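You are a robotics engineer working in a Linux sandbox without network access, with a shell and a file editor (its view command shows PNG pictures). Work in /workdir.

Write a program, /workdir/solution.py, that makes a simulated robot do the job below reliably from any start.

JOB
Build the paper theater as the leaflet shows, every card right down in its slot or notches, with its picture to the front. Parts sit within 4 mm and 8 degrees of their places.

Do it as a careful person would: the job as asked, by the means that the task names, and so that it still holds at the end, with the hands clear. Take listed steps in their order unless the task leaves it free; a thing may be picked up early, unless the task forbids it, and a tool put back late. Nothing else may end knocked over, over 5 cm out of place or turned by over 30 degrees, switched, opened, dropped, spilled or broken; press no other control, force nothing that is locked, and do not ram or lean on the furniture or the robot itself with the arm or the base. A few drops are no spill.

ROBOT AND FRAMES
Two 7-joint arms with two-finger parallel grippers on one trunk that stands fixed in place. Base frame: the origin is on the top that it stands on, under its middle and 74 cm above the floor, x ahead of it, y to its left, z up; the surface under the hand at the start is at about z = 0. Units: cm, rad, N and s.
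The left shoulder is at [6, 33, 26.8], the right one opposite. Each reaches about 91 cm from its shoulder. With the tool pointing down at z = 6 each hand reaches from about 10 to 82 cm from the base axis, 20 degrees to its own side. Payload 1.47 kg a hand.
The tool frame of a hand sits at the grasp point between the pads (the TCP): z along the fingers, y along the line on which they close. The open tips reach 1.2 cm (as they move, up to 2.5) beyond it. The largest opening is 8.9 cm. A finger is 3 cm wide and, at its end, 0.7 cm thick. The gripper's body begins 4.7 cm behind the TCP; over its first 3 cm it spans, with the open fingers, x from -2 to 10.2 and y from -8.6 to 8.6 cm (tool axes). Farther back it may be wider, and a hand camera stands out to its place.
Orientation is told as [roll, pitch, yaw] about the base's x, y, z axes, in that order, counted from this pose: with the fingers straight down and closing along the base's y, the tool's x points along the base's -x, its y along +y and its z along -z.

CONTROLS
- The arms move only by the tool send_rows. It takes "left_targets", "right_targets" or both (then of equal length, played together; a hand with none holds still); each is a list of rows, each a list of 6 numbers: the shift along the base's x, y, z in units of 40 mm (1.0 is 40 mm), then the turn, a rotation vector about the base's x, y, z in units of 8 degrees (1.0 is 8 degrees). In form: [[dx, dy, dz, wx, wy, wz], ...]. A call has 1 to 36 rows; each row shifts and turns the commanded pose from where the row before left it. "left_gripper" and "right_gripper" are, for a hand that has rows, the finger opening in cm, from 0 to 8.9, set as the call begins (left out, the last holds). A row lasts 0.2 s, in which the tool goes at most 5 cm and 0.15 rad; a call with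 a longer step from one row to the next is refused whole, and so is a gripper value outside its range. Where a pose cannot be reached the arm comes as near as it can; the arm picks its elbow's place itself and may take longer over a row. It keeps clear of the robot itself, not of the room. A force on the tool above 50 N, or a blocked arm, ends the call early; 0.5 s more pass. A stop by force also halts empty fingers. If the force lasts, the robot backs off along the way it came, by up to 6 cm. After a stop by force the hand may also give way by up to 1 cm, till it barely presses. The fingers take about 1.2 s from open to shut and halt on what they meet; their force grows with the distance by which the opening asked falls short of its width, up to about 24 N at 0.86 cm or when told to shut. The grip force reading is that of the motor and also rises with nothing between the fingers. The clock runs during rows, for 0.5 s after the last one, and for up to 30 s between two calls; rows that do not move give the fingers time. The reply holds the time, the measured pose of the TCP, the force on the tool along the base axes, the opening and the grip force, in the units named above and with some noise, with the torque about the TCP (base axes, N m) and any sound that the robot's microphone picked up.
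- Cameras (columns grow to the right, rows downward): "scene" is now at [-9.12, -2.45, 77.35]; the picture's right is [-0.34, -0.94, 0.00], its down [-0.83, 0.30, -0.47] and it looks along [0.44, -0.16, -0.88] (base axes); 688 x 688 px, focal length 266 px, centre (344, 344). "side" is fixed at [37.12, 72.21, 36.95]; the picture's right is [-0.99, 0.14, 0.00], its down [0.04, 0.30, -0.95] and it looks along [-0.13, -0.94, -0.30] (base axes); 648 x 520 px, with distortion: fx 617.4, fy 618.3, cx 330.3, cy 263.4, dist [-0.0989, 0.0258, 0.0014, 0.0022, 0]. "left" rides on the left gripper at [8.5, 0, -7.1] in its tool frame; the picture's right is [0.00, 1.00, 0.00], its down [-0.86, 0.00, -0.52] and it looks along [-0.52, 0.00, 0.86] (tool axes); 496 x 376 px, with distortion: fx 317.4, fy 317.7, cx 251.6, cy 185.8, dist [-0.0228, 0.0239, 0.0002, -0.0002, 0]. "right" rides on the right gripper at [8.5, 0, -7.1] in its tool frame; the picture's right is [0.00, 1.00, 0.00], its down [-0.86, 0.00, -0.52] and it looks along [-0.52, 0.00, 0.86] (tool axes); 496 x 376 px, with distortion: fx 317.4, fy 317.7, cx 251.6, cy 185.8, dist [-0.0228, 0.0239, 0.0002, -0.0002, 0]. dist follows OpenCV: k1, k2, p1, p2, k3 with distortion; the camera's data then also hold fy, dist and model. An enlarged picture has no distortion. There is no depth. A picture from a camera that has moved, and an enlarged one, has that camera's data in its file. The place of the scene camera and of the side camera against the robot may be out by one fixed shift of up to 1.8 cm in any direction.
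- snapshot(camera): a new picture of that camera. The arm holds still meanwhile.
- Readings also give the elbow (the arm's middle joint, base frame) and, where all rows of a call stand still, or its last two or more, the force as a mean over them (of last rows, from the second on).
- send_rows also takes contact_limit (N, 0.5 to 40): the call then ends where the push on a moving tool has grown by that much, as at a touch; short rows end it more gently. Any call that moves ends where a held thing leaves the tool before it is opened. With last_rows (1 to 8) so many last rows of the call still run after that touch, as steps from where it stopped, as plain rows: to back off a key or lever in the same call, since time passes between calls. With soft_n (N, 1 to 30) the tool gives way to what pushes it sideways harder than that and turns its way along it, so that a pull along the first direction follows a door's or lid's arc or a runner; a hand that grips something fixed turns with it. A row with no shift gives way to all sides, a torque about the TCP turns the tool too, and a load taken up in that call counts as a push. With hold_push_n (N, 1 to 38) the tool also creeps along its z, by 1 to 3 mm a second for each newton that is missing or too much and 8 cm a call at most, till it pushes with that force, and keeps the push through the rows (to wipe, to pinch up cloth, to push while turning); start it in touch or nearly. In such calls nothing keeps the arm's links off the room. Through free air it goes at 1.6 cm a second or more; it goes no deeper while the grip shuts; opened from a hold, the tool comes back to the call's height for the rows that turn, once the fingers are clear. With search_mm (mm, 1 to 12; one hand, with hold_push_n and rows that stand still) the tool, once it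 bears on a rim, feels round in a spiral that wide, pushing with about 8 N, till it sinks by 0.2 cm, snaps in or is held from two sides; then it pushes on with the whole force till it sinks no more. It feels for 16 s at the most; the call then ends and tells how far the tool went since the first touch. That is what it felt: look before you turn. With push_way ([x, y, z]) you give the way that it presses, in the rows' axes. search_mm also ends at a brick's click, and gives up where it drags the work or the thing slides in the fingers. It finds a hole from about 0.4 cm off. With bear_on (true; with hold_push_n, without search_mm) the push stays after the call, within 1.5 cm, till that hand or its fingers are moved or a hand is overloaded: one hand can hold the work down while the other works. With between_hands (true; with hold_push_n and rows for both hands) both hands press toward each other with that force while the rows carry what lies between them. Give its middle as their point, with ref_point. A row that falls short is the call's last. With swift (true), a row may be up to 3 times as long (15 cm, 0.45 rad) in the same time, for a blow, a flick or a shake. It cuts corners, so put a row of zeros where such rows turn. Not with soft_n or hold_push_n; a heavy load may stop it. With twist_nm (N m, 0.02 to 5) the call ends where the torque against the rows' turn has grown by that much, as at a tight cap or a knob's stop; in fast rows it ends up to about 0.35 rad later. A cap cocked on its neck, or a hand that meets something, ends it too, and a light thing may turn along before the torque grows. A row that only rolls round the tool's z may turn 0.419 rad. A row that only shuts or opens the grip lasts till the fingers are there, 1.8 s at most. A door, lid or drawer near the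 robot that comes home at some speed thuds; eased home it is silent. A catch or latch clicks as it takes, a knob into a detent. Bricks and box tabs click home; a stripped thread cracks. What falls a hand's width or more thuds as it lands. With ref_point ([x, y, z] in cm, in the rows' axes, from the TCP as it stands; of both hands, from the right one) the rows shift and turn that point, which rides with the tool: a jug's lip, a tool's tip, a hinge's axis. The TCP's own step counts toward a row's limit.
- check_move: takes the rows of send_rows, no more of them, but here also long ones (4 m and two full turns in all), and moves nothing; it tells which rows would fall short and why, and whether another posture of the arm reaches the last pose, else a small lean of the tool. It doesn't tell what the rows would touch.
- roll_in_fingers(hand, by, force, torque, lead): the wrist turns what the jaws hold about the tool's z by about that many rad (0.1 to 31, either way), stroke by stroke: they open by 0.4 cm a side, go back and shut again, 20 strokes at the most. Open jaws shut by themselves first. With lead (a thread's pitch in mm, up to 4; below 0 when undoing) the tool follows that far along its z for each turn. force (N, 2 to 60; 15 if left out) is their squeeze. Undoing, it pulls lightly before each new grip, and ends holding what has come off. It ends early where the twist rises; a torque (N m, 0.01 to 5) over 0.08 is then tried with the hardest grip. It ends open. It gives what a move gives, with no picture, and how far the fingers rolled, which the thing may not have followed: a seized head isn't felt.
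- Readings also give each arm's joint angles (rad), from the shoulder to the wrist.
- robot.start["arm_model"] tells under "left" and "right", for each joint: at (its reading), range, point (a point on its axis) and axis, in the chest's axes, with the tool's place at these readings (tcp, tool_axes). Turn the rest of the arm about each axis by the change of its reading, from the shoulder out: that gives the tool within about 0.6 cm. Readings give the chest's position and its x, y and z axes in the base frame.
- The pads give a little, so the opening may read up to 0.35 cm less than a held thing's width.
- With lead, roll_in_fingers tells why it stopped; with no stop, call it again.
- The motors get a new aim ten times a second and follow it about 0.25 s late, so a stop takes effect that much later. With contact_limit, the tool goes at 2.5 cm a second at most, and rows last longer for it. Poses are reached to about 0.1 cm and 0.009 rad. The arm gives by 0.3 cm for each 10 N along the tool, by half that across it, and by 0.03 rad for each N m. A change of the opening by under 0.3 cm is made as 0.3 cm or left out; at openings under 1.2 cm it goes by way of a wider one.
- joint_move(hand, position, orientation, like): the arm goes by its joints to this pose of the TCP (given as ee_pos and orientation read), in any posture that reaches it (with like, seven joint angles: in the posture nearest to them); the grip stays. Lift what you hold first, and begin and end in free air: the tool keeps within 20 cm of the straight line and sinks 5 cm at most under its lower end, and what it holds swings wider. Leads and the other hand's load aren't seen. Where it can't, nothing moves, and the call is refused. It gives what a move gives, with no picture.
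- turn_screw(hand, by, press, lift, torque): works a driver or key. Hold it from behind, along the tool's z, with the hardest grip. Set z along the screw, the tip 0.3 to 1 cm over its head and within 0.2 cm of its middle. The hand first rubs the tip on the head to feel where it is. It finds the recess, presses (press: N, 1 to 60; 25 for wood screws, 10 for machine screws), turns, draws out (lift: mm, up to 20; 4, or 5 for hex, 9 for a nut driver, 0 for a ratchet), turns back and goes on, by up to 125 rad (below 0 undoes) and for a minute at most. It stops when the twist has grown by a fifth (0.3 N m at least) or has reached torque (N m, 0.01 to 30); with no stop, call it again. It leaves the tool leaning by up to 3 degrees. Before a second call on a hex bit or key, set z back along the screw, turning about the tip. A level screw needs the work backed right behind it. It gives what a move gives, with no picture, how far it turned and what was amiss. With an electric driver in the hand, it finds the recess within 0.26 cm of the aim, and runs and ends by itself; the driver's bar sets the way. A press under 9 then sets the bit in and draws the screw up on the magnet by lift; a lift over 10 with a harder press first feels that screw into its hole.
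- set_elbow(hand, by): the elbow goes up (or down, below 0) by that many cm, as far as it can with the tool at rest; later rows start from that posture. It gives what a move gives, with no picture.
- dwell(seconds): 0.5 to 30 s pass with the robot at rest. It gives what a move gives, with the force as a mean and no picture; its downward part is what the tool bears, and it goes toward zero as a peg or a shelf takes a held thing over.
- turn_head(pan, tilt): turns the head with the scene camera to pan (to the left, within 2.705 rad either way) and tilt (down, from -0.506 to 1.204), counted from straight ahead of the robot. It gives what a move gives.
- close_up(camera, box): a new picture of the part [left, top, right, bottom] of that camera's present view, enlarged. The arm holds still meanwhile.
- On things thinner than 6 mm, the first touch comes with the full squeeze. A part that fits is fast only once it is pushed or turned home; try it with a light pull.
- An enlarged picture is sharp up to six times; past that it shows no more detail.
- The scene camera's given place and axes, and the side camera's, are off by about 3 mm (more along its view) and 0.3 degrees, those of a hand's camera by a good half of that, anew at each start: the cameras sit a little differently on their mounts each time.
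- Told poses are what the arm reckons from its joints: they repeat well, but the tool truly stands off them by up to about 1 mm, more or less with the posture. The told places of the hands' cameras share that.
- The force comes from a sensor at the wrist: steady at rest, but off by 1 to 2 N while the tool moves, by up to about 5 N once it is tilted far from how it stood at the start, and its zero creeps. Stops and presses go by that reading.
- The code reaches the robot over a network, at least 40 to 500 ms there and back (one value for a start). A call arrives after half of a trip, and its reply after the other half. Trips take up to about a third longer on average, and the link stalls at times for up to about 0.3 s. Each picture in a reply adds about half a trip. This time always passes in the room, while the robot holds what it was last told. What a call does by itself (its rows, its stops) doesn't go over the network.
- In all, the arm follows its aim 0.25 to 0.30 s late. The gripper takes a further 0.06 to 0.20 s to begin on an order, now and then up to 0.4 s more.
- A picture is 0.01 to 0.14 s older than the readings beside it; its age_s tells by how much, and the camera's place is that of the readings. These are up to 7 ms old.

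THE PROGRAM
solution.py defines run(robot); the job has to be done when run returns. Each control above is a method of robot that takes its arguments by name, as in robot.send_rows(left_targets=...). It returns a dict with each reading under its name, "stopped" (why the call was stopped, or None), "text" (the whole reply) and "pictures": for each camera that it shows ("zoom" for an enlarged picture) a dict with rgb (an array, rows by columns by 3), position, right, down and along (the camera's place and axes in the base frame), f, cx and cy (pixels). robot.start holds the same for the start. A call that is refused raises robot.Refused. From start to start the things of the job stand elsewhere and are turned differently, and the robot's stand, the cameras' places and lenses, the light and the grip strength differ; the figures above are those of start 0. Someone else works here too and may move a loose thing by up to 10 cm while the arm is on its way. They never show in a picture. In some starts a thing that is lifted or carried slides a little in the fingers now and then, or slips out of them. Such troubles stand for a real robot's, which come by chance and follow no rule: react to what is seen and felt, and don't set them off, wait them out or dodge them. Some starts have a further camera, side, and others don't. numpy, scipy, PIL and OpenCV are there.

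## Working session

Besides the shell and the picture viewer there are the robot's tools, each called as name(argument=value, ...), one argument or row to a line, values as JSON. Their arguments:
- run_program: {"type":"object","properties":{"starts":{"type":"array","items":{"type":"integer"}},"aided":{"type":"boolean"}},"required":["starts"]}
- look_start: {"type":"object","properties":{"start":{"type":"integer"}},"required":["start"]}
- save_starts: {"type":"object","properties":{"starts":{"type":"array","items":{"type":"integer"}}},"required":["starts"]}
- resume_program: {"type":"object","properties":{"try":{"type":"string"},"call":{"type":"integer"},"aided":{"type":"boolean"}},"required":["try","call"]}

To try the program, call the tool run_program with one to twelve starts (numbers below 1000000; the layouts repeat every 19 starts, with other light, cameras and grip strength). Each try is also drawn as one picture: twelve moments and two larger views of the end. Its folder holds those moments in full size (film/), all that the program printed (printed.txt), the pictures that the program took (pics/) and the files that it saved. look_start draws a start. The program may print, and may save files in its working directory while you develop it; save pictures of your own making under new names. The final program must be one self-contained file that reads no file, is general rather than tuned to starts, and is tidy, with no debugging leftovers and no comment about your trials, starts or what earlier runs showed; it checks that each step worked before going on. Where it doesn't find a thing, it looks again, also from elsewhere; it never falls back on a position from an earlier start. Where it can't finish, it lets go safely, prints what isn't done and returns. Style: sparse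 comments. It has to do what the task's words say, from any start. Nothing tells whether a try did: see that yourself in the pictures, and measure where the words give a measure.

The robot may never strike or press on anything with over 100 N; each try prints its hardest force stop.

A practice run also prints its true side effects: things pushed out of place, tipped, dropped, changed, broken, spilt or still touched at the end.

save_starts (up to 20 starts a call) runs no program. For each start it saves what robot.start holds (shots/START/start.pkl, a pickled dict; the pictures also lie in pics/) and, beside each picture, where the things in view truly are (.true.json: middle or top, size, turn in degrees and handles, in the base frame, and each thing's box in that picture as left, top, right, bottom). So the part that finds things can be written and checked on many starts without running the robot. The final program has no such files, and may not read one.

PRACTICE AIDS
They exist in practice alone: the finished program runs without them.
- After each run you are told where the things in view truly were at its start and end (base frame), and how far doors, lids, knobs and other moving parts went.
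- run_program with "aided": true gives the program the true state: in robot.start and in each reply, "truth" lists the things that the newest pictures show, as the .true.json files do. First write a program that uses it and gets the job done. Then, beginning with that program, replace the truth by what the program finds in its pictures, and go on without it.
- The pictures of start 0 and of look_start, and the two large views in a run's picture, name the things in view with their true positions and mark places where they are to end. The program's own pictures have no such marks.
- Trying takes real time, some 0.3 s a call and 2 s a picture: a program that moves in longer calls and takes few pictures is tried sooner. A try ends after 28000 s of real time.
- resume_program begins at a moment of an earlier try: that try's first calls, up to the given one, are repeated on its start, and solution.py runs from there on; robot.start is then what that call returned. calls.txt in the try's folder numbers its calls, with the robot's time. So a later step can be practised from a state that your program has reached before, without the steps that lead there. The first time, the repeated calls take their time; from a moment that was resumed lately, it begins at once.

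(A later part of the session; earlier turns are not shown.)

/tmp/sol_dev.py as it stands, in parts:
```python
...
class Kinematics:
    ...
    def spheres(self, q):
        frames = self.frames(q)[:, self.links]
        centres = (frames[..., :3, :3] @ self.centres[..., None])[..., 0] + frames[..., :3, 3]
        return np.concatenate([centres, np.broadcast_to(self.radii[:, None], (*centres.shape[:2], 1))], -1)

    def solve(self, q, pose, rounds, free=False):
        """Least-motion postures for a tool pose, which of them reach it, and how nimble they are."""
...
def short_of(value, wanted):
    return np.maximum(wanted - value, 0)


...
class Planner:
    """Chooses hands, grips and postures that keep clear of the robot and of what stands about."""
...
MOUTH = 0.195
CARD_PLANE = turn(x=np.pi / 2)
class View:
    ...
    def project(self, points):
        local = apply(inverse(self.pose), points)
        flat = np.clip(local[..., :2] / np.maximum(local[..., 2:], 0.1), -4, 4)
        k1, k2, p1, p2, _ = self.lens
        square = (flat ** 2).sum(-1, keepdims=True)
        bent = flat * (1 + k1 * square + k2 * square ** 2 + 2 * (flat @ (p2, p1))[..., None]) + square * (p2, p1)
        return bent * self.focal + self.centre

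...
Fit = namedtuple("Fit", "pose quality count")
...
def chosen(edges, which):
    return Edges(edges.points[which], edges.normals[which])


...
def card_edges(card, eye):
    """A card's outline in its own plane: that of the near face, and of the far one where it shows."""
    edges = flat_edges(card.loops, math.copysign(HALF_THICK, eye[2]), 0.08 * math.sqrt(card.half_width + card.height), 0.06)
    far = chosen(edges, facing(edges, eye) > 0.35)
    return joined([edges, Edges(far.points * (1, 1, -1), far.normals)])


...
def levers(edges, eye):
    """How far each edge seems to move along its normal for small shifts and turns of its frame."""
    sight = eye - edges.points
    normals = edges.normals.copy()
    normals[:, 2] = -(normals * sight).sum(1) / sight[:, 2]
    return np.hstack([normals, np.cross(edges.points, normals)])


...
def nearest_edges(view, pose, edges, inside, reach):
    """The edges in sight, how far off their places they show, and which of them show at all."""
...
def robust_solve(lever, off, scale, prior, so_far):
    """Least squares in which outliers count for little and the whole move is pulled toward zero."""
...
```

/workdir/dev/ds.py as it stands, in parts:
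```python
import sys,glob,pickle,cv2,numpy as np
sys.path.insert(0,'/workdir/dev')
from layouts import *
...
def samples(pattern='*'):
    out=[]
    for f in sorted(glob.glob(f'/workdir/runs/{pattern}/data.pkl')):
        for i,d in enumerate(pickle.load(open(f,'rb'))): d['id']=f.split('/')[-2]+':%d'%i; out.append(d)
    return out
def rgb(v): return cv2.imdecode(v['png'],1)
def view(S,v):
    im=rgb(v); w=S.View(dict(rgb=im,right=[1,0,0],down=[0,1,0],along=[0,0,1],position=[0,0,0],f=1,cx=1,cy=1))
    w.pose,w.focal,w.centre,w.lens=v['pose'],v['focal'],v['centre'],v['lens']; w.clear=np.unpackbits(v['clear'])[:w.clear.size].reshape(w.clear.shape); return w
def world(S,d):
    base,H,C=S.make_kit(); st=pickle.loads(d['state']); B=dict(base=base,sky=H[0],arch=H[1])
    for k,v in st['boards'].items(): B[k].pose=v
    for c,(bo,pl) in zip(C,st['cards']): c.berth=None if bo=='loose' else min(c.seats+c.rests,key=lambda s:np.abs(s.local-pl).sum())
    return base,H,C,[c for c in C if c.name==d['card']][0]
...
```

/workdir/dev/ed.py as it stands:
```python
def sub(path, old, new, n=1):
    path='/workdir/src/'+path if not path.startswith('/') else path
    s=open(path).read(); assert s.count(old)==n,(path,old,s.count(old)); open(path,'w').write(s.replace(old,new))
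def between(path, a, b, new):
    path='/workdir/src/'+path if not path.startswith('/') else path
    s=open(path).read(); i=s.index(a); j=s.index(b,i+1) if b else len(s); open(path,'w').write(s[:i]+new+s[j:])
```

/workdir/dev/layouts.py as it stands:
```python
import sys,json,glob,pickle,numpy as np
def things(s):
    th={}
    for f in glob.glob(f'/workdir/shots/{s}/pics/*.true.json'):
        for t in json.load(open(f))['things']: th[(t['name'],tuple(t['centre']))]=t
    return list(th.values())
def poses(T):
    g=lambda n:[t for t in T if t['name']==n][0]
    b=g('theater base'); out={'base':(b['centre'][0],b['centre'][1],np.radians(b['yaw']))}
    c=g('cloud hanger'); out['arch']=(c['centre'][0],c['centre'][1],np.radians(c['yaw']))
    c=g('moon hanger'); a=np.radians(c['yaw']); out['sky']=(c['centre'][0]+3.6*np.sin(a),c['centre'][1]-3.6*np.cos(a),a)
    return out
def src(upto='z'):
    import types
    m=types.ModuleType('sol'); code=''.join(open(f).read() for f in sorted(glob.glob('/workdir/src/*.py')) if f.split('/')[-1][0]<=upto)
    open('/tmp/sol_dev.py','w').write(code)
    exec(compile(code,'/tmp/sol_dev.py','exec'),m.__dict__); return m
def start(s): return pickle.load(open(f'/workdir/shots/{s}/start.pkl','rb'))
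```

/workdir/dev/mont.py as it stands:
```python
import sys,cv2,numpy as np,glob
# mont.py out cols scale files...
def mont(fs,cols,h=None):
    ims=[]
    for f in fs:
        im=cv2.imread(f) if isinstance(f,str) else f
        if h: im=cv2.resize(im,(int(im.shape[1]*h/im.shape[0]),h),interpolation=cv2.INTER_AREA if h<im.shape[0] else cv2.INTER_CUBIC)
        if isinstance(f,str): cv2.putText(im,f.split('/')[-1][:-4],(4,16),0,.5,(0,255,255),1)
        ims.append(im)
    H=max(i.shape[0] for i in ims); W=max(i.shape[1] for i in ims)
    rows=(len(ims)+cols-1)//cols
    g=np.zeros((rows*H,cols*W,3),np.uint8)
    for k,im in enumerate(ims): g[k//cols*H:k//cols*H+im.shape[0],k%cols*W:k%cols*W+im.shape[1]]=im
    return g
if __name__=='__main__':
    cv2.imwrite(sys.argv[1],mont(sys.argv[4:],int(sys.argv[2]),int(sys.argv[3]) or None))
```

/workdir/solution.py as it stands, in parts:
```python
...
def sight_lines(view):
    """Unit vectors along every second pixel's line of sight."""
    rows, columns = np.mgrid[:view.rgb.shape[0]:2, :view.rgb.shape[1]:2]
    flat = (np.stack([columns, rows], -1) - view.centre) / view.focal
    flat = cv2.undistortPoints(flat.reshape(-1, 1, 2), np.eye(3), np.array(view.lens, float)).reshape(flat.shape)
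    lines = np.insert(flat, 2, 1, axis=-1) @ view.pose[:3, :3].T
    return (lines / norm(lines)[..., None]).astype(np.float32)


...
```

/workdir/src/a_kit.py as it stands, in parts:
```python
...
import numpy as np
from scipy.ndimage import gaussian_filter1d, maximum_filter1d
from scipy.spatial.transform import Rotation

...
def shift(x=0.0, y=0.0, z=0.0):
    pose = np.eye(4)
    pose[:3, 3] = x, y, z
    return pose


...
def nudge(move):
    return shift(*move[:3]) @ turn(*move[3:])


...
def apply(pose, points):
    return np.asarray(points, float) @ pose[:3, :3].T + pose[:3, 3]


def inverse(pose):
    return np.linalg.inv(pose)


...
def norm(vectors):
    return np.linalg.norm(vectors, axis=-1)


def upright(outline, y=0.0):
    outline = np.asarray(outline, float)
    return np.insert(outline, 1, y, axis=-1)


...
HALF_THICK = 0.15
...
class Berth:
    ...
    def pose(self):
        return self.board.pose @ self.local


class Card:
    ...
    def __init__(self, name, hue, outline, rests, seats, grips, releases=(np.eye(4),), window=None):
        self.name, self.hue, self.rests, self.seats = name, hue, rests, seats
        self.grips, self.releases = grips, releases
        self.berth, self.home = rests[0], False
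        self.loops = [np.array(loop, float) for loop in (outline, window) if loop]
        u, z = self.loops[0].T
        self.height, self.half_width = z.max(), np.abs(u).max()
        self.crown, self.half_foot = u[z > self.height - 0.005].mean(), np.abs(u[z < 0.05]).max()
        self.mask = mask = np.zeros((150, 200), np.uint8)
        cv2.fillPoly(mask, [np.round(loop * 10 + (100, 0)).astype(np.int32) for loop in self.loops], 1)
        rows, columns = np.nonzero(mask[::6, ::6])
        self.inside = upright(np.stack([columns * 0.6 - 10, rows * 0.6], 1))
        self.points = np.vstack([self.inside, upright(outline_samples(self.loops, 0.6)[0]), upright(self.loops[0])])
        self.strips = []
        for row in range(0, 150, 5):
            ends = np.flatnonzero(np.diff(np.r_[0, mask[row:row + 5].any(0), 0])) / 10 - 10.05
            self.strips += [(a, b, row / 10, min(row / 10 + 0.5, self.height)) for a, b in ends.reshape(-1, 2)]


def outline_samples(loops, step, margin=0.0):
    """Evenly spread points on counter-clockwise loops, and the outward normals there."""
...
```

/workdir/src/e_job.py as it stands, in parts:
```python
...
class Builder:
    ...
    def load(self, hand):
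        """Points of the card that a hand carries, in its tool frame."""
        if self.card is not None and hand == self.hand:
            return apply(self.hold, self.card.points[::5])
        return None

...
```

View /tmp/m.png

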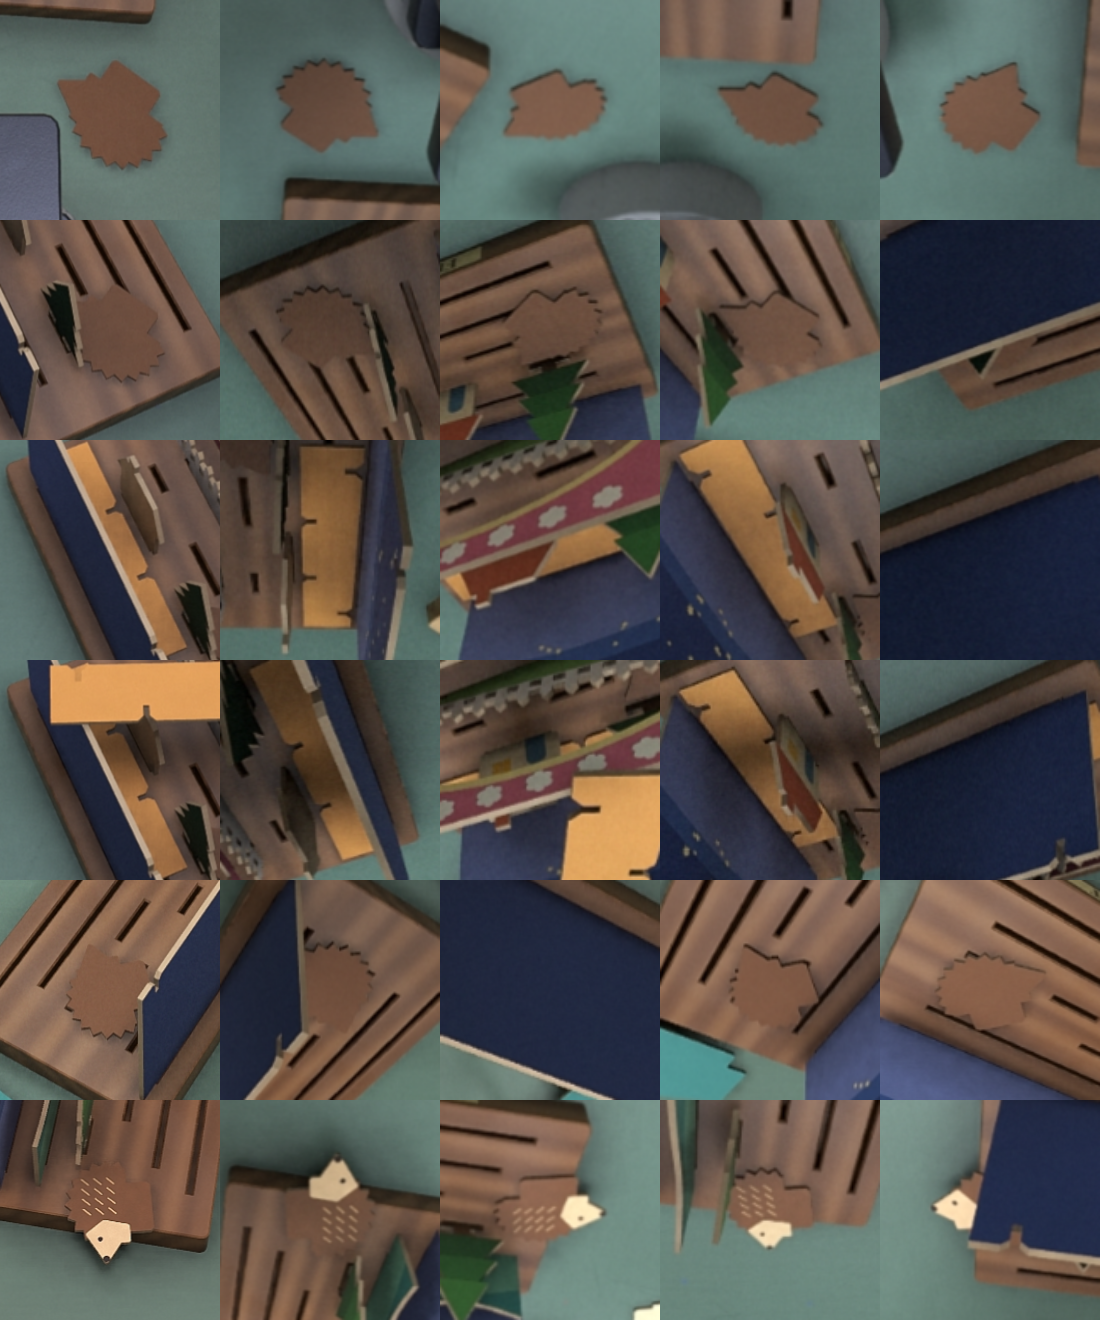

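```bash
cd /workdir && cat > src/c_vision2.py <<'E'


# ---------------------------------------------------------------- finding a fallen card

SLOT_KIND, HIDING_KIND = 4, 5
CELL = 0.35
GRID = np.array([144, 144, 60])


def sight_lines(view):
    """Unit vectors along every second pixel's line of sight."""
    rows, columns = np.mgrid[:view.rgb.shape[0]:2, :view.rgb.shape[1]:2]
    flat = (np.stack([columns, rows], -1) - view.centre) / view.focal
    flat = cv2.undistortPoints(flat.reshape(-1, 1, 2), np.eye(3), np.array(view.lens, float)).reshape(flat.shape)
    lines = np.insert(flat, 2, 1, axis=-1) @ view.pose[:3, :3].T
    return (lines / norm(lines)[..., None]).astype(np.float32)


def over_slots(board, local, half_width):
    return np.any([(np.abs(local[..., 0] - u) < half + half_width - MOUTH) & (np.abs(local[..., 1] - v) < half_width)
                   for u, v, half in board.slots], 0)


def known_hits(eye, lines, boards, cards, spheres):
    """For the table (kind 0), each board (1 to 3) and all else that is known: how far lines of sight go to it."""
    yield 0, -eye[2] / np.minimum(lines[..., 2], -1e-3)
    for kind, board in enumerate(boards, 1):
        local, origin = lines @ board.pose[:3, :3] + 1e-9, apply(inverse(board.pose), eye)
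        box = np.array([(-board.half_size[0], -board.half_size[1], 0), (*board.half_size, board.top)])
        ends = (box - origin)[:, None, None] / local
        near, far = ends.min(0).max(-1), ends.max(0).min(-1)
        reach = np.where(near < far, near, np.inf)
        yield kind, reach
        yield SLOT_KIND, np.where(over_slots(board, origin + near[..., None] * local, MOUTH), reach - 0.01, np.inf)
    for card in cards:
        local, origin = lines @ card.berth.pose[:3, :3] + 1e-9, apply(inverse(card.berth.pose), eye)
        widened = cv2.dilate(np.pad(card.mask, 5), np.ones((5, 5)))
        for side in np.linspace(-1, 1, 5) * (0.25 + 0.02 * card.height):
            reach = (side - origin[1]) / local[..., 1]
            pixels = ((origin + reach[..., None] * local)[..., ::2] * 10 + (105, 5)).astype(np.float32)
            yield HIDING_KIND, np.where(cv2.remap(widened, pixels, None, cv2.INTER_NEAREST) & (reach > 0), reach, np.inf)
    for *centre, radius in spheres:
        along = lines @ (centre - eye)
        inside = radius ** 2 + along ** 2 - norm(centre - eye) ** 2
        yield HIDING_KIND, np.where((inside > 0) & (along > 0), along - np.sqrt(np.abs(inside)), np.inf)


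def grown(mask, size):
    return cv2.dilate(mask.astype(np.uint8), np.ones((size, size))) > 0


class Sighting:
    """A view compared with the known scene, at half its resolution."""

    def __init__(self, view, boards, cards, spheres, middle):
        self.view, eye, lines = view, view.pose[:3, 3], sight_lines(view)
        self.depth = np.where(view.clear[::2, ::2], np.inf, 0).astype(np.float32)
        self.kinds = np.full(self.depth.shape, HIDING_KIND, np.uint8)
        for kind, reach in known_hits(eye, lines, boards, cards, spheres):
            self.kinds[reach < self.depth] = kind
            self.depth = np.minimum(self.depth, reach, dtype=np.float32)
        colours = np.log(cv2.GaussianBlur(view.rgb, (0, 0), 0.8) + 8)
        self.strange = self.strangeness(colours[::2, ::2], norm((eye + lines * self.depth[..., None] - middle)[..., :2]) < 26)
        slope = np.hypot(*(norm(cv2.Sobel(colours, -1, *way)) for way in ((1, 0), (0, 1)))) / 8
        slope = cv2.dilate(slope, np.ones((5, 5)))[::2, ::2]
        known_edge = cv2.morphologyEx(self.kinds, cv2.MORPH_GRADIENT, np.ones((5, 5))) > 0
        plain = np.median(slope)
        self.edgy = np.tanh((slope - 1.5 * plain - 0.02) / 0.06) * ~known_edge * (self.kinds != HIDING_KIND)

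    def strangeness(self, colours, near):
        """From -1 where the table's, a board's or a slot's own colour shows to 1 where it does not; 0 if unknown."""
        shade = colours.mean(-1)
        tint = colours - shade[..., None]
        strange, judged = np.ones(shade.shape, np.float32), np.zeros(shade.shape, bool)
        for kind in range(SLOT_KIND):
            region = self.kinds == kind
            sample = near & ~grown(~region, 3)
            if sample.sum() < 80:
                continue
            light = shade - np.median(shade[sample])
            terms = np.stack([np.ones_like(light), np.clip(light, -1.2, 0.3)], -1)
            off = norm(tint - np.median(tint[sample], axis=0))
            for _ in range(3):
                alike = sample & (off < 2.5 * np.median(off[sample]))
                usual = np.linalg.solve(terms[alike].T @ terms[alike] + np.diag([0, 3.0]), terms[alike].T @ tint[alike])
                off = norm(tint - terms @ usual)
            odd = np.clip(off / (3 * np.median(off[sample]) + 0.02 + 0.08 * short_of(light, -0.3)) - 1.2, -0.6, 0.6) / 0.6
            around = grown(region, 5)
            if kind:
                slots = around & (self.kinds == SLOT_KIND)
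                odd[slots] = np.clip((cv2.erode(light, np.ones((3, 3))) + 0.45) / 0.2, -1, 1)[slots]
                region |= slots
            strange[around] = np.minimum(strange, odd)[around]
            judged |= region
        return strange * judged

    def at(self, points, *maps):
        """Which of a grid of points are in front of the known scene, and the maps' values there."""
        pixels = (self.view.project(points) / 2).astype(np.float32)
        depth, *values = (cv2.remap(np.float32(one), pixels, None, cv2.INTER_NEAREST) for one in (self.depth, *maps))
        return norm(points - self.view.pose[:3, 3]) < depth + 0.4, *values


def spread_over(points, count):
    return points[np.linspace(0, len(points) - 1, count).astype(int)]


class Hunt:
    """The search for a card round a place: its sightings vote in a grid for what is inside, outside and on it."""

    def __init__(self, card, middle, boards):
        self.card, self.boards, self.sightings = card, boards, []
        self.centre = card.inside.mean(0)
        self.corner = np.r_[np.subtract(middle[:2], GRID[:2] * CELL / 2), -2 * CELL]
        self.cells = (np.indices(GRID, np.float32).reshape(3, -1, GRID[2]).transpose(1, 2, 0) + 0.5) * CELL + self.corner
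        self.votes = np.zeros((3, *self.cells.shape[:2]), np.float32)
        self.solid = self.cells[..., 2] < -CELL / 2
        for board in boards:
            local = apply(inverse(board.pose), self.cells)
            self.solid |= ((np.abs(local[..., :2]) < np.subtract(board.half_size, 0.3)).all(-1)
                           & (local[..., 2] < board.top - 0.3) & ~over_slots(board, local, 0.55))
        rim, outward = outline_samples(card.loops, 0.2)
        ring = upright(rim + 0.6 * outward)
        ring = ring[norm(ring[:, None] - upright(rim)).min(1) > 0.5]
        self.probes = np.vstack([spread_over(points, 60) for points in (card.inside, ring, upright(rim))]) - self.centre

    def add(self, sighting):
        self.sightings.append(sighting)
        strange = sighting.strange
        if self.card.is_like_wood:
            strange = np.where((sighting.kinds > 0) & (sighting.kinds < SLOT_KIND), np.maximum(strange, 0), strange)
        in_sight, strange, edgy = sighting.at(self.cells, strange, sighting.edgy)
        self.votes += in_sight * np.array([strange, -strange, edgy])

    def guesses(self, random, count):
        """Poses of the card's middle: anyhow where the votes are, flat on any top, and along the slots."""
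        poses = np.tile(np.eye(4), (3, count, 1, 1))
        anyhow, flat, slotted = poses
        weights = np.maximum(self.votes[0] * ~self.solid, 0.01).ravel().astype(float) ** 3
        anyhow[:, :3, :3] = Rotation.from_quat(random.normal(size=(count, 4))).as_matrix()
        anyhow[:, :3, 3] = (self.cells.reshape(-1, 3)[random.choice(len(weights), count, p=weights / weights.sum())]
                            - (anyhow[:, :3, :3] @ self.probes[random.integers(60, size=count), :, None])[..., 0])
        angles = np.stack([random.choice([-1, 1], count) * np.pi / 2, random.uniform(-np.pi, np.pi, count)], 1)
        flat[:, :3, :3] = Rotation.from_euler("xz", angles).as_matrix()
        flat[:, :3, 3] = anyhow[:, :3, 3]
        flat[count // 2:, :2, 3] = self.corner[:2] + CELL * GRID[:2] * random.uniform(0.15, 0.85, (count - count // 2, 2))
        flat[:, 2, 3] = top_under(self.boards, flat[:, :3, 3]) + HALF_THICK
        slots = np.array([board.pose @ shift(u, v, board.top - 1.4) for board in self.boards for u, v, _ in board.slots])
        angles = np.stack([random.uniform(-np.pi, np.pi, count) * random.integers(2, size=count),
                           random.integers(2, size=count) * np.pi], 1)
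        slotted[:, :3, :3] = Rotation.from_euler("yz", angles).as_matrix()
        slotted[:, 0, 3] = random.uniform(-9, 9, count)
        slotted[:, 2, 3] = -(slotted[:, 2, :3] @ self.probes[120:].T).min(1)
        slotted[:] = slots[random.integers(len(slots), size=count)] @ slotted
        return poses.reshape(-1, 4, 4)

    def scores(self, votes, poses):
        poses = (shift(*-self.corner) @ poses).astype(np.float32) / CELL
        cells = poses[:, :3, :3] @ np.float32(self.probes.T) + poses[:, :3, 3:]
        x, y, z = (np.clip(cells[:, axis].astype(np.int32), 0, GRID[axis] - 1) for axis in range(3))
        return votes[np.repeat([0, 1, 2], 60), x, y, z].sum(1) / 60

    def candidates(self, count):
        """The best of many guesses climb the votes by random steps; returns those that end unlike each other."""
        random = np.random.default_rng(len(self.sightings))
        sharp = self.votes / len(self.sightings)
        sharp[0, self.solid] = -2
        sharp = sharp.reshape(3, *GRID)
        soft = gaussian_filter(sharp, (0, 1.2, 1.2, 1.2))
        poses = self.guesses(random, 40000)
        scores = np.concatenate([self.scores(soft, part) for part in np.array_split(poses, 30)])
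        arms = np.sqrt(np.sum(self.probes ** 2, 1).mean() - np.mean(self.probes ** 2, 0)) + 0.5
        for votes, kept, rounds, step in ((soft, 3000, 20, 0.7), (soft, 600, 40, 0.4), (sharp, 120, 120, 0.2)):
            poses = poses[self.unlike(poses, scores, kept, 2 * step)]
            scores = self.scores(votes, poses)
            for _ in range(rounds):
                moves = random.normal(size=(len(poses), 6)) * (random.random((len(poses), 6)) < 0.5) * step
                steps = np.tile(np.eye(4), (len(poses), 1, 1))
                steps[:, :3, :3], steps[:, :3, 3] = Rotation.from_rotvec(moves[:, 3:] / arms).as_matrix(), moves[:, :3]
                tried = poses @ steps
                new = self.scores(votes, tried)
                poses[new > scores], scores = tried[new > scores], np.maximum(new, scores)
        best = self.unlike(poses, scores, count, 1.0)
        return [(pose @ shift(*-self.centre), score) for pose, score in zip(poses[best], scores[best])]

    def unlike(self, poses, scores, count, apart):
        """The best poses, without those that are close to a better one."""
        order = np.argsort(-scores)[:4 * count + 200]
        marks = (poses[order, :3] @ np.insert(self.probes[120::15], 3, 1, axis=1).T).reshape(len(order), -1)
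        pairs = KDTree(marks).query_pairs(2 * apart, output_type="ndarray")
        return np.delete(order, pairs.max(1))[:count]

    def fitted(self, pose):
        """Fits the card's edges in all the sightings at once."""
        middle = CARD_PLANE @ shift(self.centre[0], self.centre[2])
        plane, total = pose @ middle, np.zeros(6)
        for reach in (0.7, 0.5, 0.35, 0.25, 0.25):
            rows, offs, shown = [np.zeros((0, 6))], [[]], [np.zeros(0, bool)]
            for sighting in self.sightings:
                eye = sighting.view.eye(plane)
                edges = card_edges(self.card, sighting.view.eye(plane @ inverse(middle) @ CARD_PLANE))
                edges = edges._replace(points=edges.points - (self.centre[0], self.centre[2], 0))
                edges = chosen(edges, sighting.at(apply(plane, edges.points[None]))[0][0])
                if abs(eye[2]) > 0.2 * norm(eye) and len(edges.points):
                    seen, off, shows = nearest_edges(sighting.view, plane, edges, None, reach)
                    lever = levers(seen, eye)
                    rows.append(lever / norm(lever[:, :3])[:, None])
                    offs.append(off / norm(lever[:, :3]))
                    shown.append(shows)
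            rows, offs, shown = np.vstack(rows), np.concatenate(offs), np.concatenate(shown)
            move = robust_solve(rows[shown], offs[shown], 0.3 * reach, (0.5, 0.5, 0.5, 0.1, 0.1, 0.1), total)
            total += move
            plane = plane @ nudge(move)
        good = (shown & (np.abs(offs - rows @ move) < 0.09)).sum()
        return Fit(plane @ inverse(middle), good / (len(offs) + 10), good)


def top_under(boards, points):
    """The height of the board or table under points."""
    return np.max([board.top * (np.abs(apply(inverse(board.pose), points)[..., :2]) < board.half_size).all(-1)
                   for board in boards], 0)
E
python3 - <<'E'
import sys; sys.path.insert(0,'/workdir/dev')
from ed import *
sub('a_kit.py','from scipy.ndimage import gaussian_filter1d, maximum_filter1d\n','from scipy.ndimage import gaussian_filter, gaussian_filter1d, maximum_filter1d\nfrom scipy.spatial import KDTree\n')
sub('a_kit.py','        self.berth, self.home = rests[0], False\n','        self.berth, self.home = rests[0], False\n        self.is_like_wood = 15 < hue < 24\n')
E
cat > dev/t_find.py <<'E'
import sys,time; sys.path.insert(0,'/workdir/dev')
from ds import *
S=src('d'); D={d['id'][9:]:d for d in samples('01[78]*')}
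keys=[k for k in sys.argv[2:]] or [k for k in D if k not in('4:0','27:5','31:4')]
part=sys.argv[1]
if part in '01': keys=keys[int(part)::2]
def sightings(d,use):
    base,H,C,card=world(S,d); P=S.Planner(d['start'],base,C); boards=[base,*H]
    sph=np.vstack([S.MAST_SPHERES]+[P.arms[h].spheres(d['joints'][h][None])[0][:3] for h in S.HANDS])+(0,0,0,1)
    out=[]
    for v in d['views'][1:]:
        if v.get('k',-1) not in use: continue
        s2=sph if 'k' in v else np.vstack([sph]+[P.arms[h].spheres(d['joints'][h][None])[0]+(0,0,0,1.5) for h in S.HANDS])
        out.append(S.Sighting(view(S,v),boards,[k for k in C if k.berth],s2,d['at']))
    return card,boards,out
if __name__=='__main__':
  res={}
  for key in keys:
    d=D[key]; t=time.time(); card,boards,sg=sightings(d,(-1,0,1,2,3))
    h=S.Hunt(card,d['at'],boards)
    for s in sg: h.add(s)
    t1=time.time(); cand=h.candidates(8); t2=time.time(); fits=[h.fitted(p) for p,s in cand]
    mid=np.array([0,0,card.height/2]); c=np.array(d['truth']['centre'])
    txt=' | '.join('%.2f q%.2f n%d e%.1f'%(s,f.quality,f.count,S.norm(S.apply(f.pose,mid)-c)) for (p,s),f in list(zip(cand,fits))[:4])
    b=max(range(len(fits)),key=lambda i:fits[i].quality+cand[i][1]/3)
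    print(key,card.name[:8],len(sg),'best',b,'e%.1f'%S.norm(S.apply(fits[b].pose,mid)-c),txt,flush=True); res[key]=fits[b].pose
  print('times %.1f %.1f %.1f'%(t1-t,t2-t1,time.time()-t2)); pickle.dump(res,open(f'/tmp/found{part}.pkl','wb'))
E
export OMP_NUM_THREADS=1 OPENBLAS_NUM_THREADS=1; (python3 dev/t_find.py 0 > /tmp/o0 2>&1 & python3 dev/t_find.py 1 > /tmp/o1 2>&1; wait); sort -n /tmp/o0 /tmp/o1
```

```text
times 1.5 1.2 0.7
times 1.6 1.3 0.7
3:0 toadstoo 4 best 0 e0.1 2.92 q0.88 n290 e0.1 | 2.91 q0.88 n289 e0.1 | 1.88 q0.43 n179 e1.9 | 1.77 q0.30 n129 e0.6
3:1 right ra 4 best 6 e18.1 0.84 q0.36 n82 e25.7 | 0.83 q0.36 n87 e25.6 | 0.75 q0.44 n80 e18.3 | 0.75 q0.40 n91 e25.7
3:2 moon han 4 best 0 e0.1 2.19 q0.87 n710 e0.1 | 1.93 q0.69 n566 e0.4 | 1.70 q0.87 n709 e0.1 | 1.55 q0.60 n474 e5.1
20:0 cottage 5 best 1 e35.3 0.81 q0.57 n60 e35.8 | 0.81 q0.74 n185 e35.3 | 0.81 q0.71 n128 e34.6 | 0.80 q0.65 n72 e35.6
21:0 hedgehog 5 best 0 e0.2 2.83 q0.78 n385 e0.2 | 2.53 q0.49 n242 e0.3 | 2.39 q0.48 n237 e0.1 | 2.34 q0.38 n191 e0.5
21:1 toadstoo 5 best 0 e14.4 1.65 q0.43 n232 e14.4 | 1.62 q0.41 n173 e14.4 | 1.60 q0.38 n159 e14.5 | 1.59 q0.42 n158 e14.6
21:2 fence 5 best 0 e21.0 1.29 q0.46 n227 e21.0 | 1.27 q0.44 n229 e21.0 | 1.23 q0.43 n251 e30.5 | 1.22 q0.42 n253 e29.8
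21:3 right ra 5 best 1 e21.6 1.23 q0.42 n195 e17.9 | 1.22 q0.50 n285 e21.6 | 1.21 q0.48 n272 e21.6 | 1.20 q0.42 n192 e17.9
21:4 moon han 5 best 1 e0.2 1.33 q0.59 n452 e0.4 | 1.32 q0.74 n561 e0.2 | 1.08 q0.41 n321 e17.8 | 1.05 q0.40 n292 e18.4
21:5 cloud ha 5 best 0 e0.1 2.21 q0.86 n885 e0.1 | 2.21 q0.83 n854 e0.1 | 1.29 q0.33 n355 e2.0 | 1.16 q0.59 n498 e3.9
24:0 hill 5 best 2 e21.6 1.00 q0.52 n260 e21.5 | 0.98 q0.41 n202 e24.0 | 0.96 q0.56 n272 e21.6 | 0.94 q0.45 n305 e20.7
24:1 pine tre 5 best 2 e2.0 0.92 q0.54 n194 e0.6 | 0.92 q0.55 n289 e0.5 | 0.90 q0.57 n209 e2.0 | 0.89 q0.45 n148 e32.0
27:0 hill 5 best 1 e0.1 1.19 q0.69 n387 e0.1 | 1.14 q0.88 n413 e0.1 | 1.02 q0.70 n388 e0.1 | 0.99 q0.43 n219 e27.5
27:1 hedgehog 5 best 0 e27.6 0.66 q0.59 n67 e27.6 | 0.62 q0.50 n57 e28.4 | 0.61 q0.56 n55 e28.3 | 0.59 q0.50 n59 e27.0
27:2 toadstoo 5 best 6 e15.5 1.56 q0.48 n173 e14.7 | 1.52 q0.47 n176 e14.6 | 1.51 q0.51 n215 e14.7 | 1.43 q0.53 n224 e14.9
27:3 fence 5 best 2 e26.9 1.21 q0.26 n200 e26.8 | 1.18 q0.29 n231 e26.7 | 1.18 q0.44 n378 e26.9 | 1.17 q0.32 n333 e23.7
27:4 left rai 5 best 2 e23.6 1.15 q0.31 n112 e25.8 | 1.07 q0.34 n114 e26.1 | 1.03 q0.44 n205 e23.6 | 0.97 q0.43 n190 e24.2
27:6 moon han 5 best 7 e0.1 1.08 q0.35 n165 e11.2 | 1.07 q0.32 n129 e12.3 | 1.04 q0.33 n161 e10.8 | 0.98 q0.35 n151 e12.5
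27:7 cloud ha 5 best 0 e0.1 2.49 q0.86 n1068 e0.1 | 2.45 q0.84 n1042 e0.1 | 1.46 q0.55 n676 e3.9 | 1.40 q0.53 n658 e2.6
28:0 hill 5 best 0 e0.1 2.35 q0.73 n524 e0.1 | 1.85 q0.25 n174 e0.7 | 1.80 q0.57 n414 e0.1 | 1.70 q0.40 n293 e1.7
28:1 pine tre 5 best 2 e30.2 1.30 q0.43 n126 e31.3 | 1.28 q0.46 n149 e29.3 | 1.28 q0.53 n286 e30.2 | 1.28 q0.47 n138 e30.1
28:2 cottage 5 best 2 e10.0 1.10 q0.29 n139 e9.4 | 1.08 q0.29 n86 e8.2 | 1.07 q0.31 n142 e10.0 | 1.07 q0.31 n126 e9.4
28:3 hedgehog 5 best 1 e19.5 1.46 q0.49 n149 e20.2 | 1.45 q0.59 n253 e19.5 | 1.43 q0.55 n185 e20.0 | 1.41 q0.59 n257 e20.0
28:4 toadstoo 5 best 7 e13.1 1.42 q0.48 n148 e12.1 | 1.41 q0.37 n74 e12.4 | 1.40 q0.38 n75 e12.6 | 1.40 q0.40 n125 e12.1
29:0 cottage 5 best 0 e0.0 2.95 q0.73 n396 e0.0 | 2.72 q0.68 n366 e0.0 | 2.55 q0.43 n235 e0.8 | 2.52 q0.42 n236 e0.8
29:1 hedgehog 5 best 2 e27.5 1.12 q0.46 n100 e27.6 | 1.09 q0.51 n45 e27.3 | 1.09 q0.53 n93 e27.5 | 1.07 q0.49 n102 e26.9
29:2 toadstoo 5 best 0 e0.0 2.96 q0.77 n374 e0.0 | 2.95 q0.77 n374 e0.0 | 2.08 q0.50 n252 e0.9 | 1.92 q0.34 n169 e0.2
29:3 fence 5 best 1 e0.3 2.06 q0.73 n833 e0.3 | 2.05 q0.74 n613 e0.3 | 1.83 q0.69 n570 e1.3 | 1.82 q0.62 n710 e1.3
29:4 right ra 5 best 3 e9.1 1.95 q0.56 n597 e8.7 | 1.94 q0.56 n603 e8.9 | 1.93 q0.59 n618 e9.1 | 1.87 q0.67 n713 e9.1
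29:5 moon han 5 best 0 e0.1 1.28 q0.91 n691 e0.1 | 1.10 q0.79 n595 e0.4 | 1.06 q0.34 n379 e13.3 | 1.05 q0.35 n359 e13.7
29:6 cloud ha 5 best 0 e0.1 1.78 q0.91 n904 e0.1 | 1.74 q0.90 n901 e0.1 | 1.21 q0.48 n598 e4.0 | 1.13 q0.64 n797 e4.1
31:0 night sk 5 best 0 e0.1 2.17 q0.85 n835 e0.1 | 2.15 q0.85 n836 e0.1 | 1.99 q0.73 n721 e0.1 | 1.99 q0.73 n722 e0.1
31:1 toadstoo 5 best 0 e0.3 2.66 q0.69 n337 e0.3 | 2.65 q0.69 n338 e0.3 | 1.61 q0.35 n192 e1.8 | 1.58 q0.41 n211 e0.8
31:2 stage ar 5 best 0 e2.2 0.93 q0.55 n711 e2.2 | 0.64 q0.35 n447 e2.4 | 0.64 q0.46 n579 e2.1 | 0.43 q0.22 n245 e3.2
31:3 left rai 5 best 0 e0.3 2.43 q0.68 n640 e0.3 | 2.40 q0.68 n641 e0.3 | 2.21 q0.51 n475 e0.3 | 2.18 q0.51 n478 e0.3
31:5 moon han 5 best 0 e0.1 1.26 q0.85 n654 e0.1 | 1.15 q0.70 n529 e0.4 | 0.83 q0.45 n303 e19.9 | 0.83 q0.46 n308 e18.9
31:6 cloud ha 5 best 0 e0.3 1.13 q0.77 n601 e0.3 | 1.09 q0.76 n597 e0.3 | 0.86 q0.34 n466 e3.7 | 0.80 q0.39 n197 e17.6
```

```bash
cd /workdir && export OMP_NUM_THREADS=1 OPENBLAS_NUM_THREADS=1 && cat > dev/t_see.py <<'E'
import sys; keys=sys.argv[1:]; sys.argv=['','x']; sys.path.insert(0,'/workdir/dev')
from t_find import *
ims=[]
for key in keys:
    d=D[key]; card,boards,sg=sightings(d,(-1,0,1,2,3)); h=S.Hunt(card,d['at'],boards)
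    for s in sg: h.add(s)
    cand=h.candidates(8); fits=[h.fitted(p) for p,s in cand]; b=max(range(len(fits)),key=lambda i:fits[i].quality+cand[i][1]/3)
    a,g=[],[]
    for s in sg[:5]:
        im=s.view.rgb[:,:,::-1].astype(np.uint8).copy()
        cv2.polylines(im,[s.view.project(S.apply(fits[b].pose,S.upright(card.loops[0]))).astype(np.int32)],True,(255,0,255),1)
        cv2.circle(im,tuple(s.view.project(np.array(d['truth']['centre'])).astype(int).tolist()),4,(0,255,0),-1)
        F=s.strange; m=np.stack([np.clip(-F,0,1)*90+60*(F==0),60*(F==0)+np.clip(F,0,1)*255,60*(F==0)+np.clip(F,0,1)*255],-1).astype(np.uint8)
        a.append(cv2.resize(im,(300,228),interpolation=cv2.INTER_AREA)); g.append(cv2.resize(m,(300,228),interpolation=cv2.INTER_AREA))
    pad=[np.zeros((9,9,3),np.uint8)]*(5-len(a)); ims+=a+pad+g+pad
cv2.imwrite('/tmp/m.png',mont(ims,5))
E
python3 dev/t_see.py 20:0 3:1 28:1
```

```text
(no output)
```

View /tmp/m.png

```text
read_image /tmp/m.png failed: ret.returncode=1, ret.stderr=b'convert: the picture is 1500x16872 pixels; each side may be at most 4096\n'
```

```bash
cd /workdir && export OMP_NUM_THREADS=1 OPENBLAS_NUM_THREADS=1 && sed -i "s/^import sys; keys=sys.argv\[1:\]/import sys; KEYS=sys.argv[1:]/; s/^for key in keys:/for key in KEYS:/" dev/t_see.py && python3 dev/t_see.py 20:0 3:1 28:1
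```

```text
(no output)
```

View /tmp/m.png

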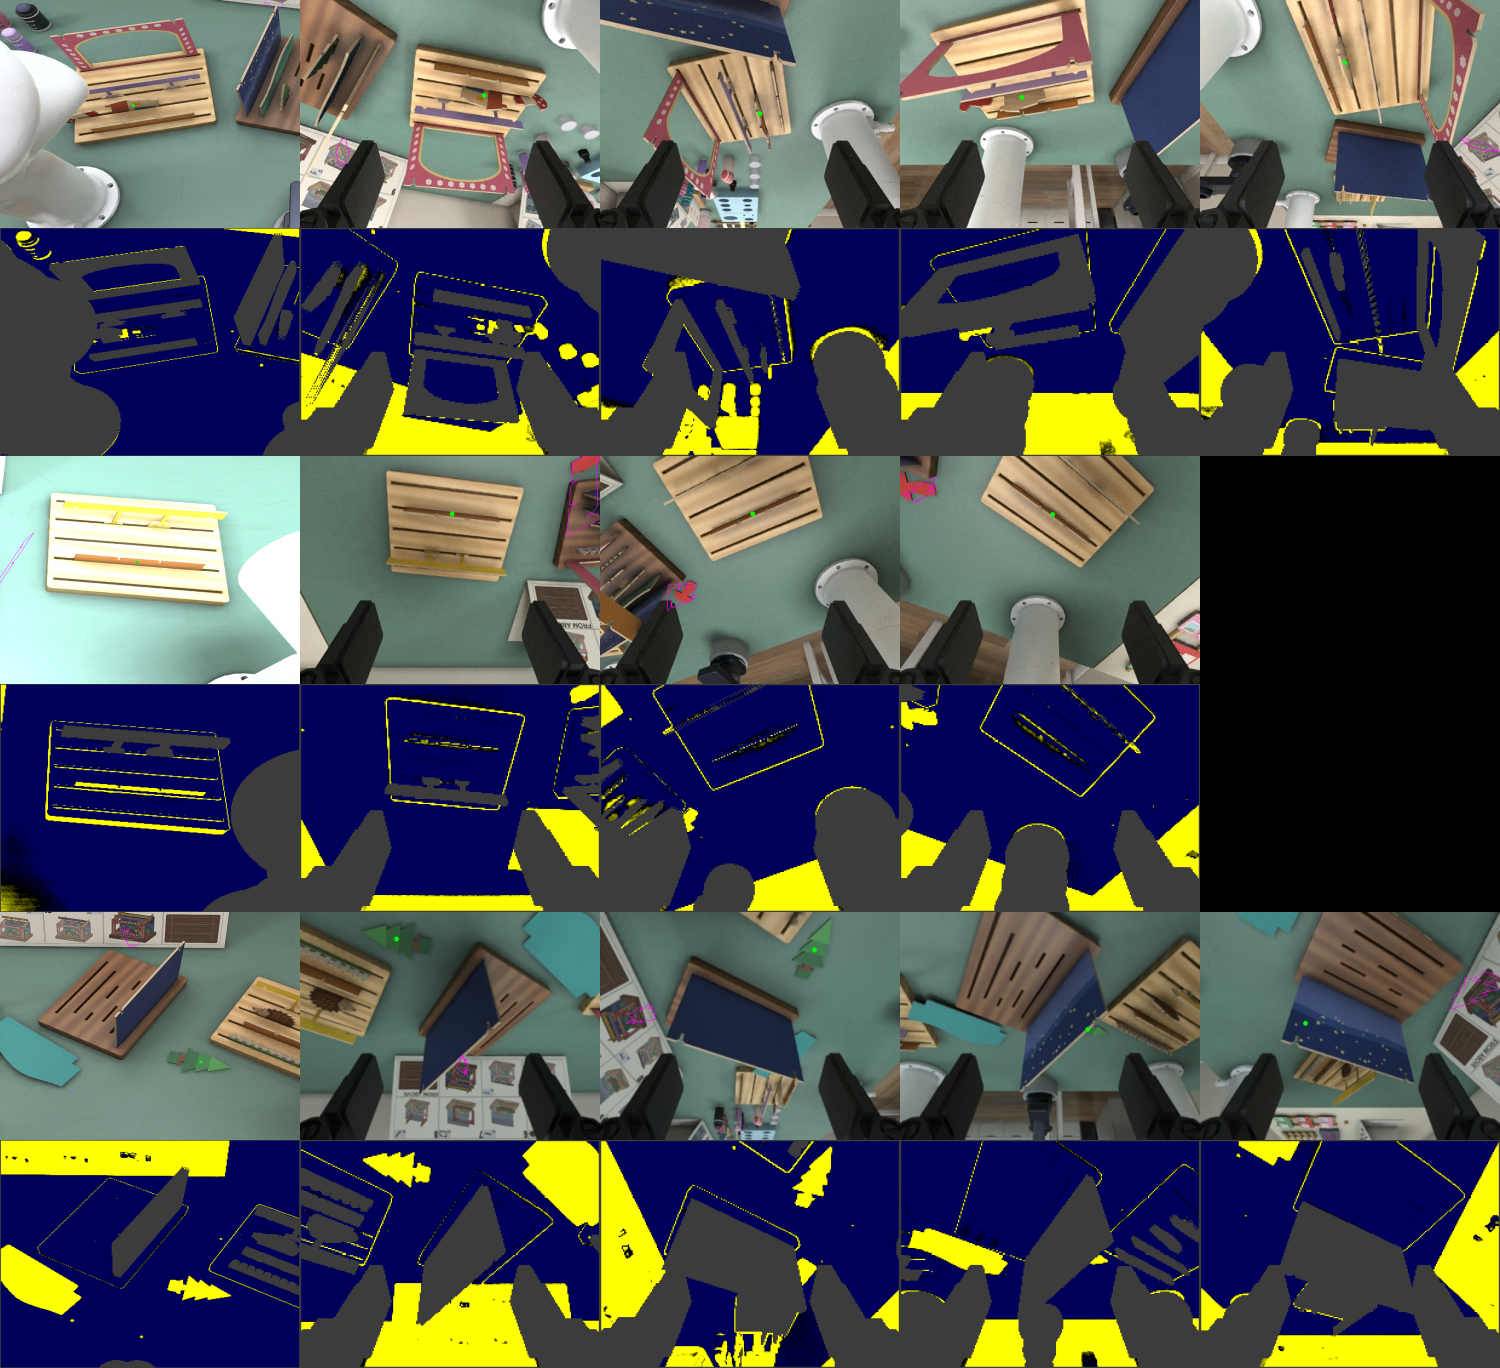

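```bash
cd /workdir && export OMP_NUM_THREADS=1 OPENBLAS_NUM_THREADS=1 && python3 - <<'E'
import sys; sys.path.insert(0,'/workdir/dev')
from ed import *
sub('c_vision2.py',"np.array([strange, -strange, edgy])","np.array([strange, -strange - 0.7 * np.maximum(edgy, 0), edgy])")
sub('/workdir/dev/t_find.py',"    out=[]\n","""    out=[]; import types,os
    REF=pickle.load(open('/workdir/dev/ref.pkl','rb')) if os.path.exists('/workdir/dev/ref.pkl') else {}
    run,i=d['id'][9:].split(':')
    for j in range(int(i)):
        k='%s:%d'%(run,j)
        if k in REF:
            for c in C:
                if c.name==D[k]['card']: c.berth=types.SimpleNamespace(pose=REF[k])
""")
E
cat > dev/t_ref.py <<'E'
import sys; PART=int(sys.argv[1]); sys.argv=['','x']; sys.path.insert(0,'/workdir/dev')
from t_find import *
ref={}
for key in keys[PART::2]:
    d=D[key]; card,boards,sg=sightings(d,range(-1,7)); c=np.array(d['truth']['centre']); h=S.Hunt(card,c,boards)
    for s in sg: h.add(s)
    mid=np.array([0,0,card.height/2,1])-np.r_[h.centre,0]; sc=h.scores; gs=h.guesses
    def guesses(r,n):
        p=gs(r,n); p[:,:3,3]+=c-(p@mid)[:,:3]; return p
    h.guesses=guesses; h.scores=lambda v,p: sc(v,p)-S.short_of(0.5,S.norm((p@mid)[:,:3]-c))
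    cand=h.candidates(10); fits=[h.fitted(p) for p,s in cand]; b=max(range(len(fits)),key=lambda i:fits[i].quality+cand[i][1]/3)
    print(key,card.name[:8],'%.2f q%.2f n%d e%.1f'%(cand[b][1],fits[b].quality,fits[b].count,S.norm(S.apply(fits[b].pose,(0,0,card.height/2))-c)),'ny %.2f zz %.2f'%tuple(fits[b].pose[2,1:3]),flush=True)
    ims=[]
    for s in sorted(sg,key=lambda s:-s.at(S.apply(fits[b].pose,card.inside)[None])[0].mean()*abs(s.view.eye(fits[b].pose)[1])/S.norm(s.view.eye(fits[b].pose)))[:1]:
        im=s.view.rgb[:,:,::-1].astype(np.uint8).copy(); p=s.view.project(c); r=int((max(card.half_width,card.height/2)+2)*s.view.focal[0]/S.norm(s.view.pose[:3,3]-c))
        im=cv2.resize(cv2.getRectSubPix(im,(2*r,2*r),tuple(map(float,p))),(200,200))
        for q in s.view.project(S.apply(fits[b].pose,S.upright(S.outline_samples(card.loops,0.5)[0]))): cv2.circle(im,tuple(((q-p)*100/r+100).astype(int).tolist()),1,(255,0,255),-1)
        cv2.putText(im,key,(2,14),0,0.5,(255,255,255))
    ref[key]=(fits[b].pose,im)
pickle.dump(ref,open(f'/tmp/ref{PART}.pkl','wb'))
E
rm -f dev/ref.pkl; (python3 dev/t_ref.py 0 > /tmp/o0 2>&1 & python3 dev/t_ref.py 1 > /tmp/o1 2>&1; wait); sort -n /tmp/o0 /tmp/o1 | paste - - ; python3 - <<'E'
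import sys; sys.path.insert(0,'/workdir/dev')
from ds import *
r={**pickle.load(open('/tmp/ref0.pkl','rb')),**pickle.load(open('/tmp/ref1.pkl','rb'))}
cv2.imwrite('/tmp/m.png',mont([r[k][1] for k in sorted(r)],8)); pickle.dump({k:v[0] for k,v in r.items()},open('/workdir/dev/ref.pkl','wb'))
E
```

```text
3:0 toadstoo 2.84 q0.88 n289 e0.1 ny 1.00 zz -0.01	3:1 right ra 0.26 q0.77 n416 e0.3 ny -0.03 zz 1.00
3:2 moon han 2.01 q0.87 n710 e0.1 ny 0.98 zz -0.01	20:0 cottage 0.20 q0.52 n250 e0.2 ny 0.07 zz -0.42
21:0 hedgehog 2.50 q0.76 n565 e0.2 ny 1.00 zz -0.01	21:1 toadstoo 1.10 q0.90 n488 e0.1 ny 0.01 zz 1.00
21:2 fence 0.80 q0.77 n1103 e0.3 ny 0.12 zz 0.99	21:3 right ra 0.66 q0.64 n521 e0.2 ny -0.12 zz 0.99
21:4 moon han 1.21 q0.78 n1000 e0.1 ny 0.04 zz 1.00	21:5 cloud ha 1.97 q0.87 n1387 e0.1 ny -1.00 zz -0.00
24:0 hill 0.67 q0.70 n484 e0.1 ny -0.02 zz 1.00	24:1 pine tre 0.92 q0.60 n524 e0.2 ny -0.07 zz -0.33
27:0 hill 0.97 q0.81 n457 e0.2 ny -0.01 zz 1.00	27:1 hedgehog 0.31 q0.80 n487 e0.2 ny 1.00 zz 0.00
27:2 toadstoo 1.08 q0.92 n522 e0.1 ny -0.00 zz 1.00	27:3 fence 0.65 q0.79 n1529 e0.2 ny 0.01 zz 0.99
27:4 left rai 0.74 q0.91 n547 e0.1 ny 1.00 zz -0.01	27:6 moon han 0.91 q0.86 n1699 e0.1 ny -1.00 zz 0.00
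27:7 cloud ha 2.34 q0.89 n1699 e0.1 ny 1.00 zz -0.01	28:0 hill 2.15 q0.83 n970 e0.1 ny 0.99 zz 0.06
28:1 pine tre 2.01 q0.78 n621 e0.2 ny -1.00 zz 0.01	28:2 cottage 0.66 q0.85 n499 e0.1 ny 0.00 zz 1.00
28:3 hedgehog 0.29 q0.75 n399 e0.1 ny 1.00 zz -0.02	28:4 toadstoo 0.77 q0.89 n406 e0.2 ny 0.00 zz 1.00
29:0 cottage 2.58 q0.78 n666 e0.1 ny 1.00 zz -0.00	29:1 hedgehog 0.84 q0.78 n544 e0.1 ny -1.00 zz 0.01
29:2 toadstoo 2.66 q0.81 n644 e0.0 ny 1.00 zz -0.00	29:3 fence 1.61 q0.76 n1079 e0.1 ny 0.02 zz 1.00
29:4 right ra 0.79 q0.64 n527 e0.1 ny 0.02 zz 1.00	29:5 moon han 1.17 q0.90 n1392 e0.1 ny 0.05 zz 1.00
29:6 cloud ha 1.33 q0.92 n1478 e0.1 ny 0.00 zz 1.00	31:0 night sk 2.14 q0.87 n1389 e0.1 ny -0.94 zz -0.35
31:1 toadstoo 2.39 q0.71 n560 e0.3 ny 1.00 zz -0.00	31:2 stage ar 0.81 q0.46 n963 e0.3 ny 0.92 zz 0.38
31:3 left rai 1.89 q0.59 n856 e0.3 ny 0.93 zz 0.35	31:5 moon han 1.29 q0.88 n1368 e0.1 ny 0.00 zz 1.00
31:6 cloud ha 1.04 q0.78 n1222 e0.3 ny -0.01 zz 1.00	
```

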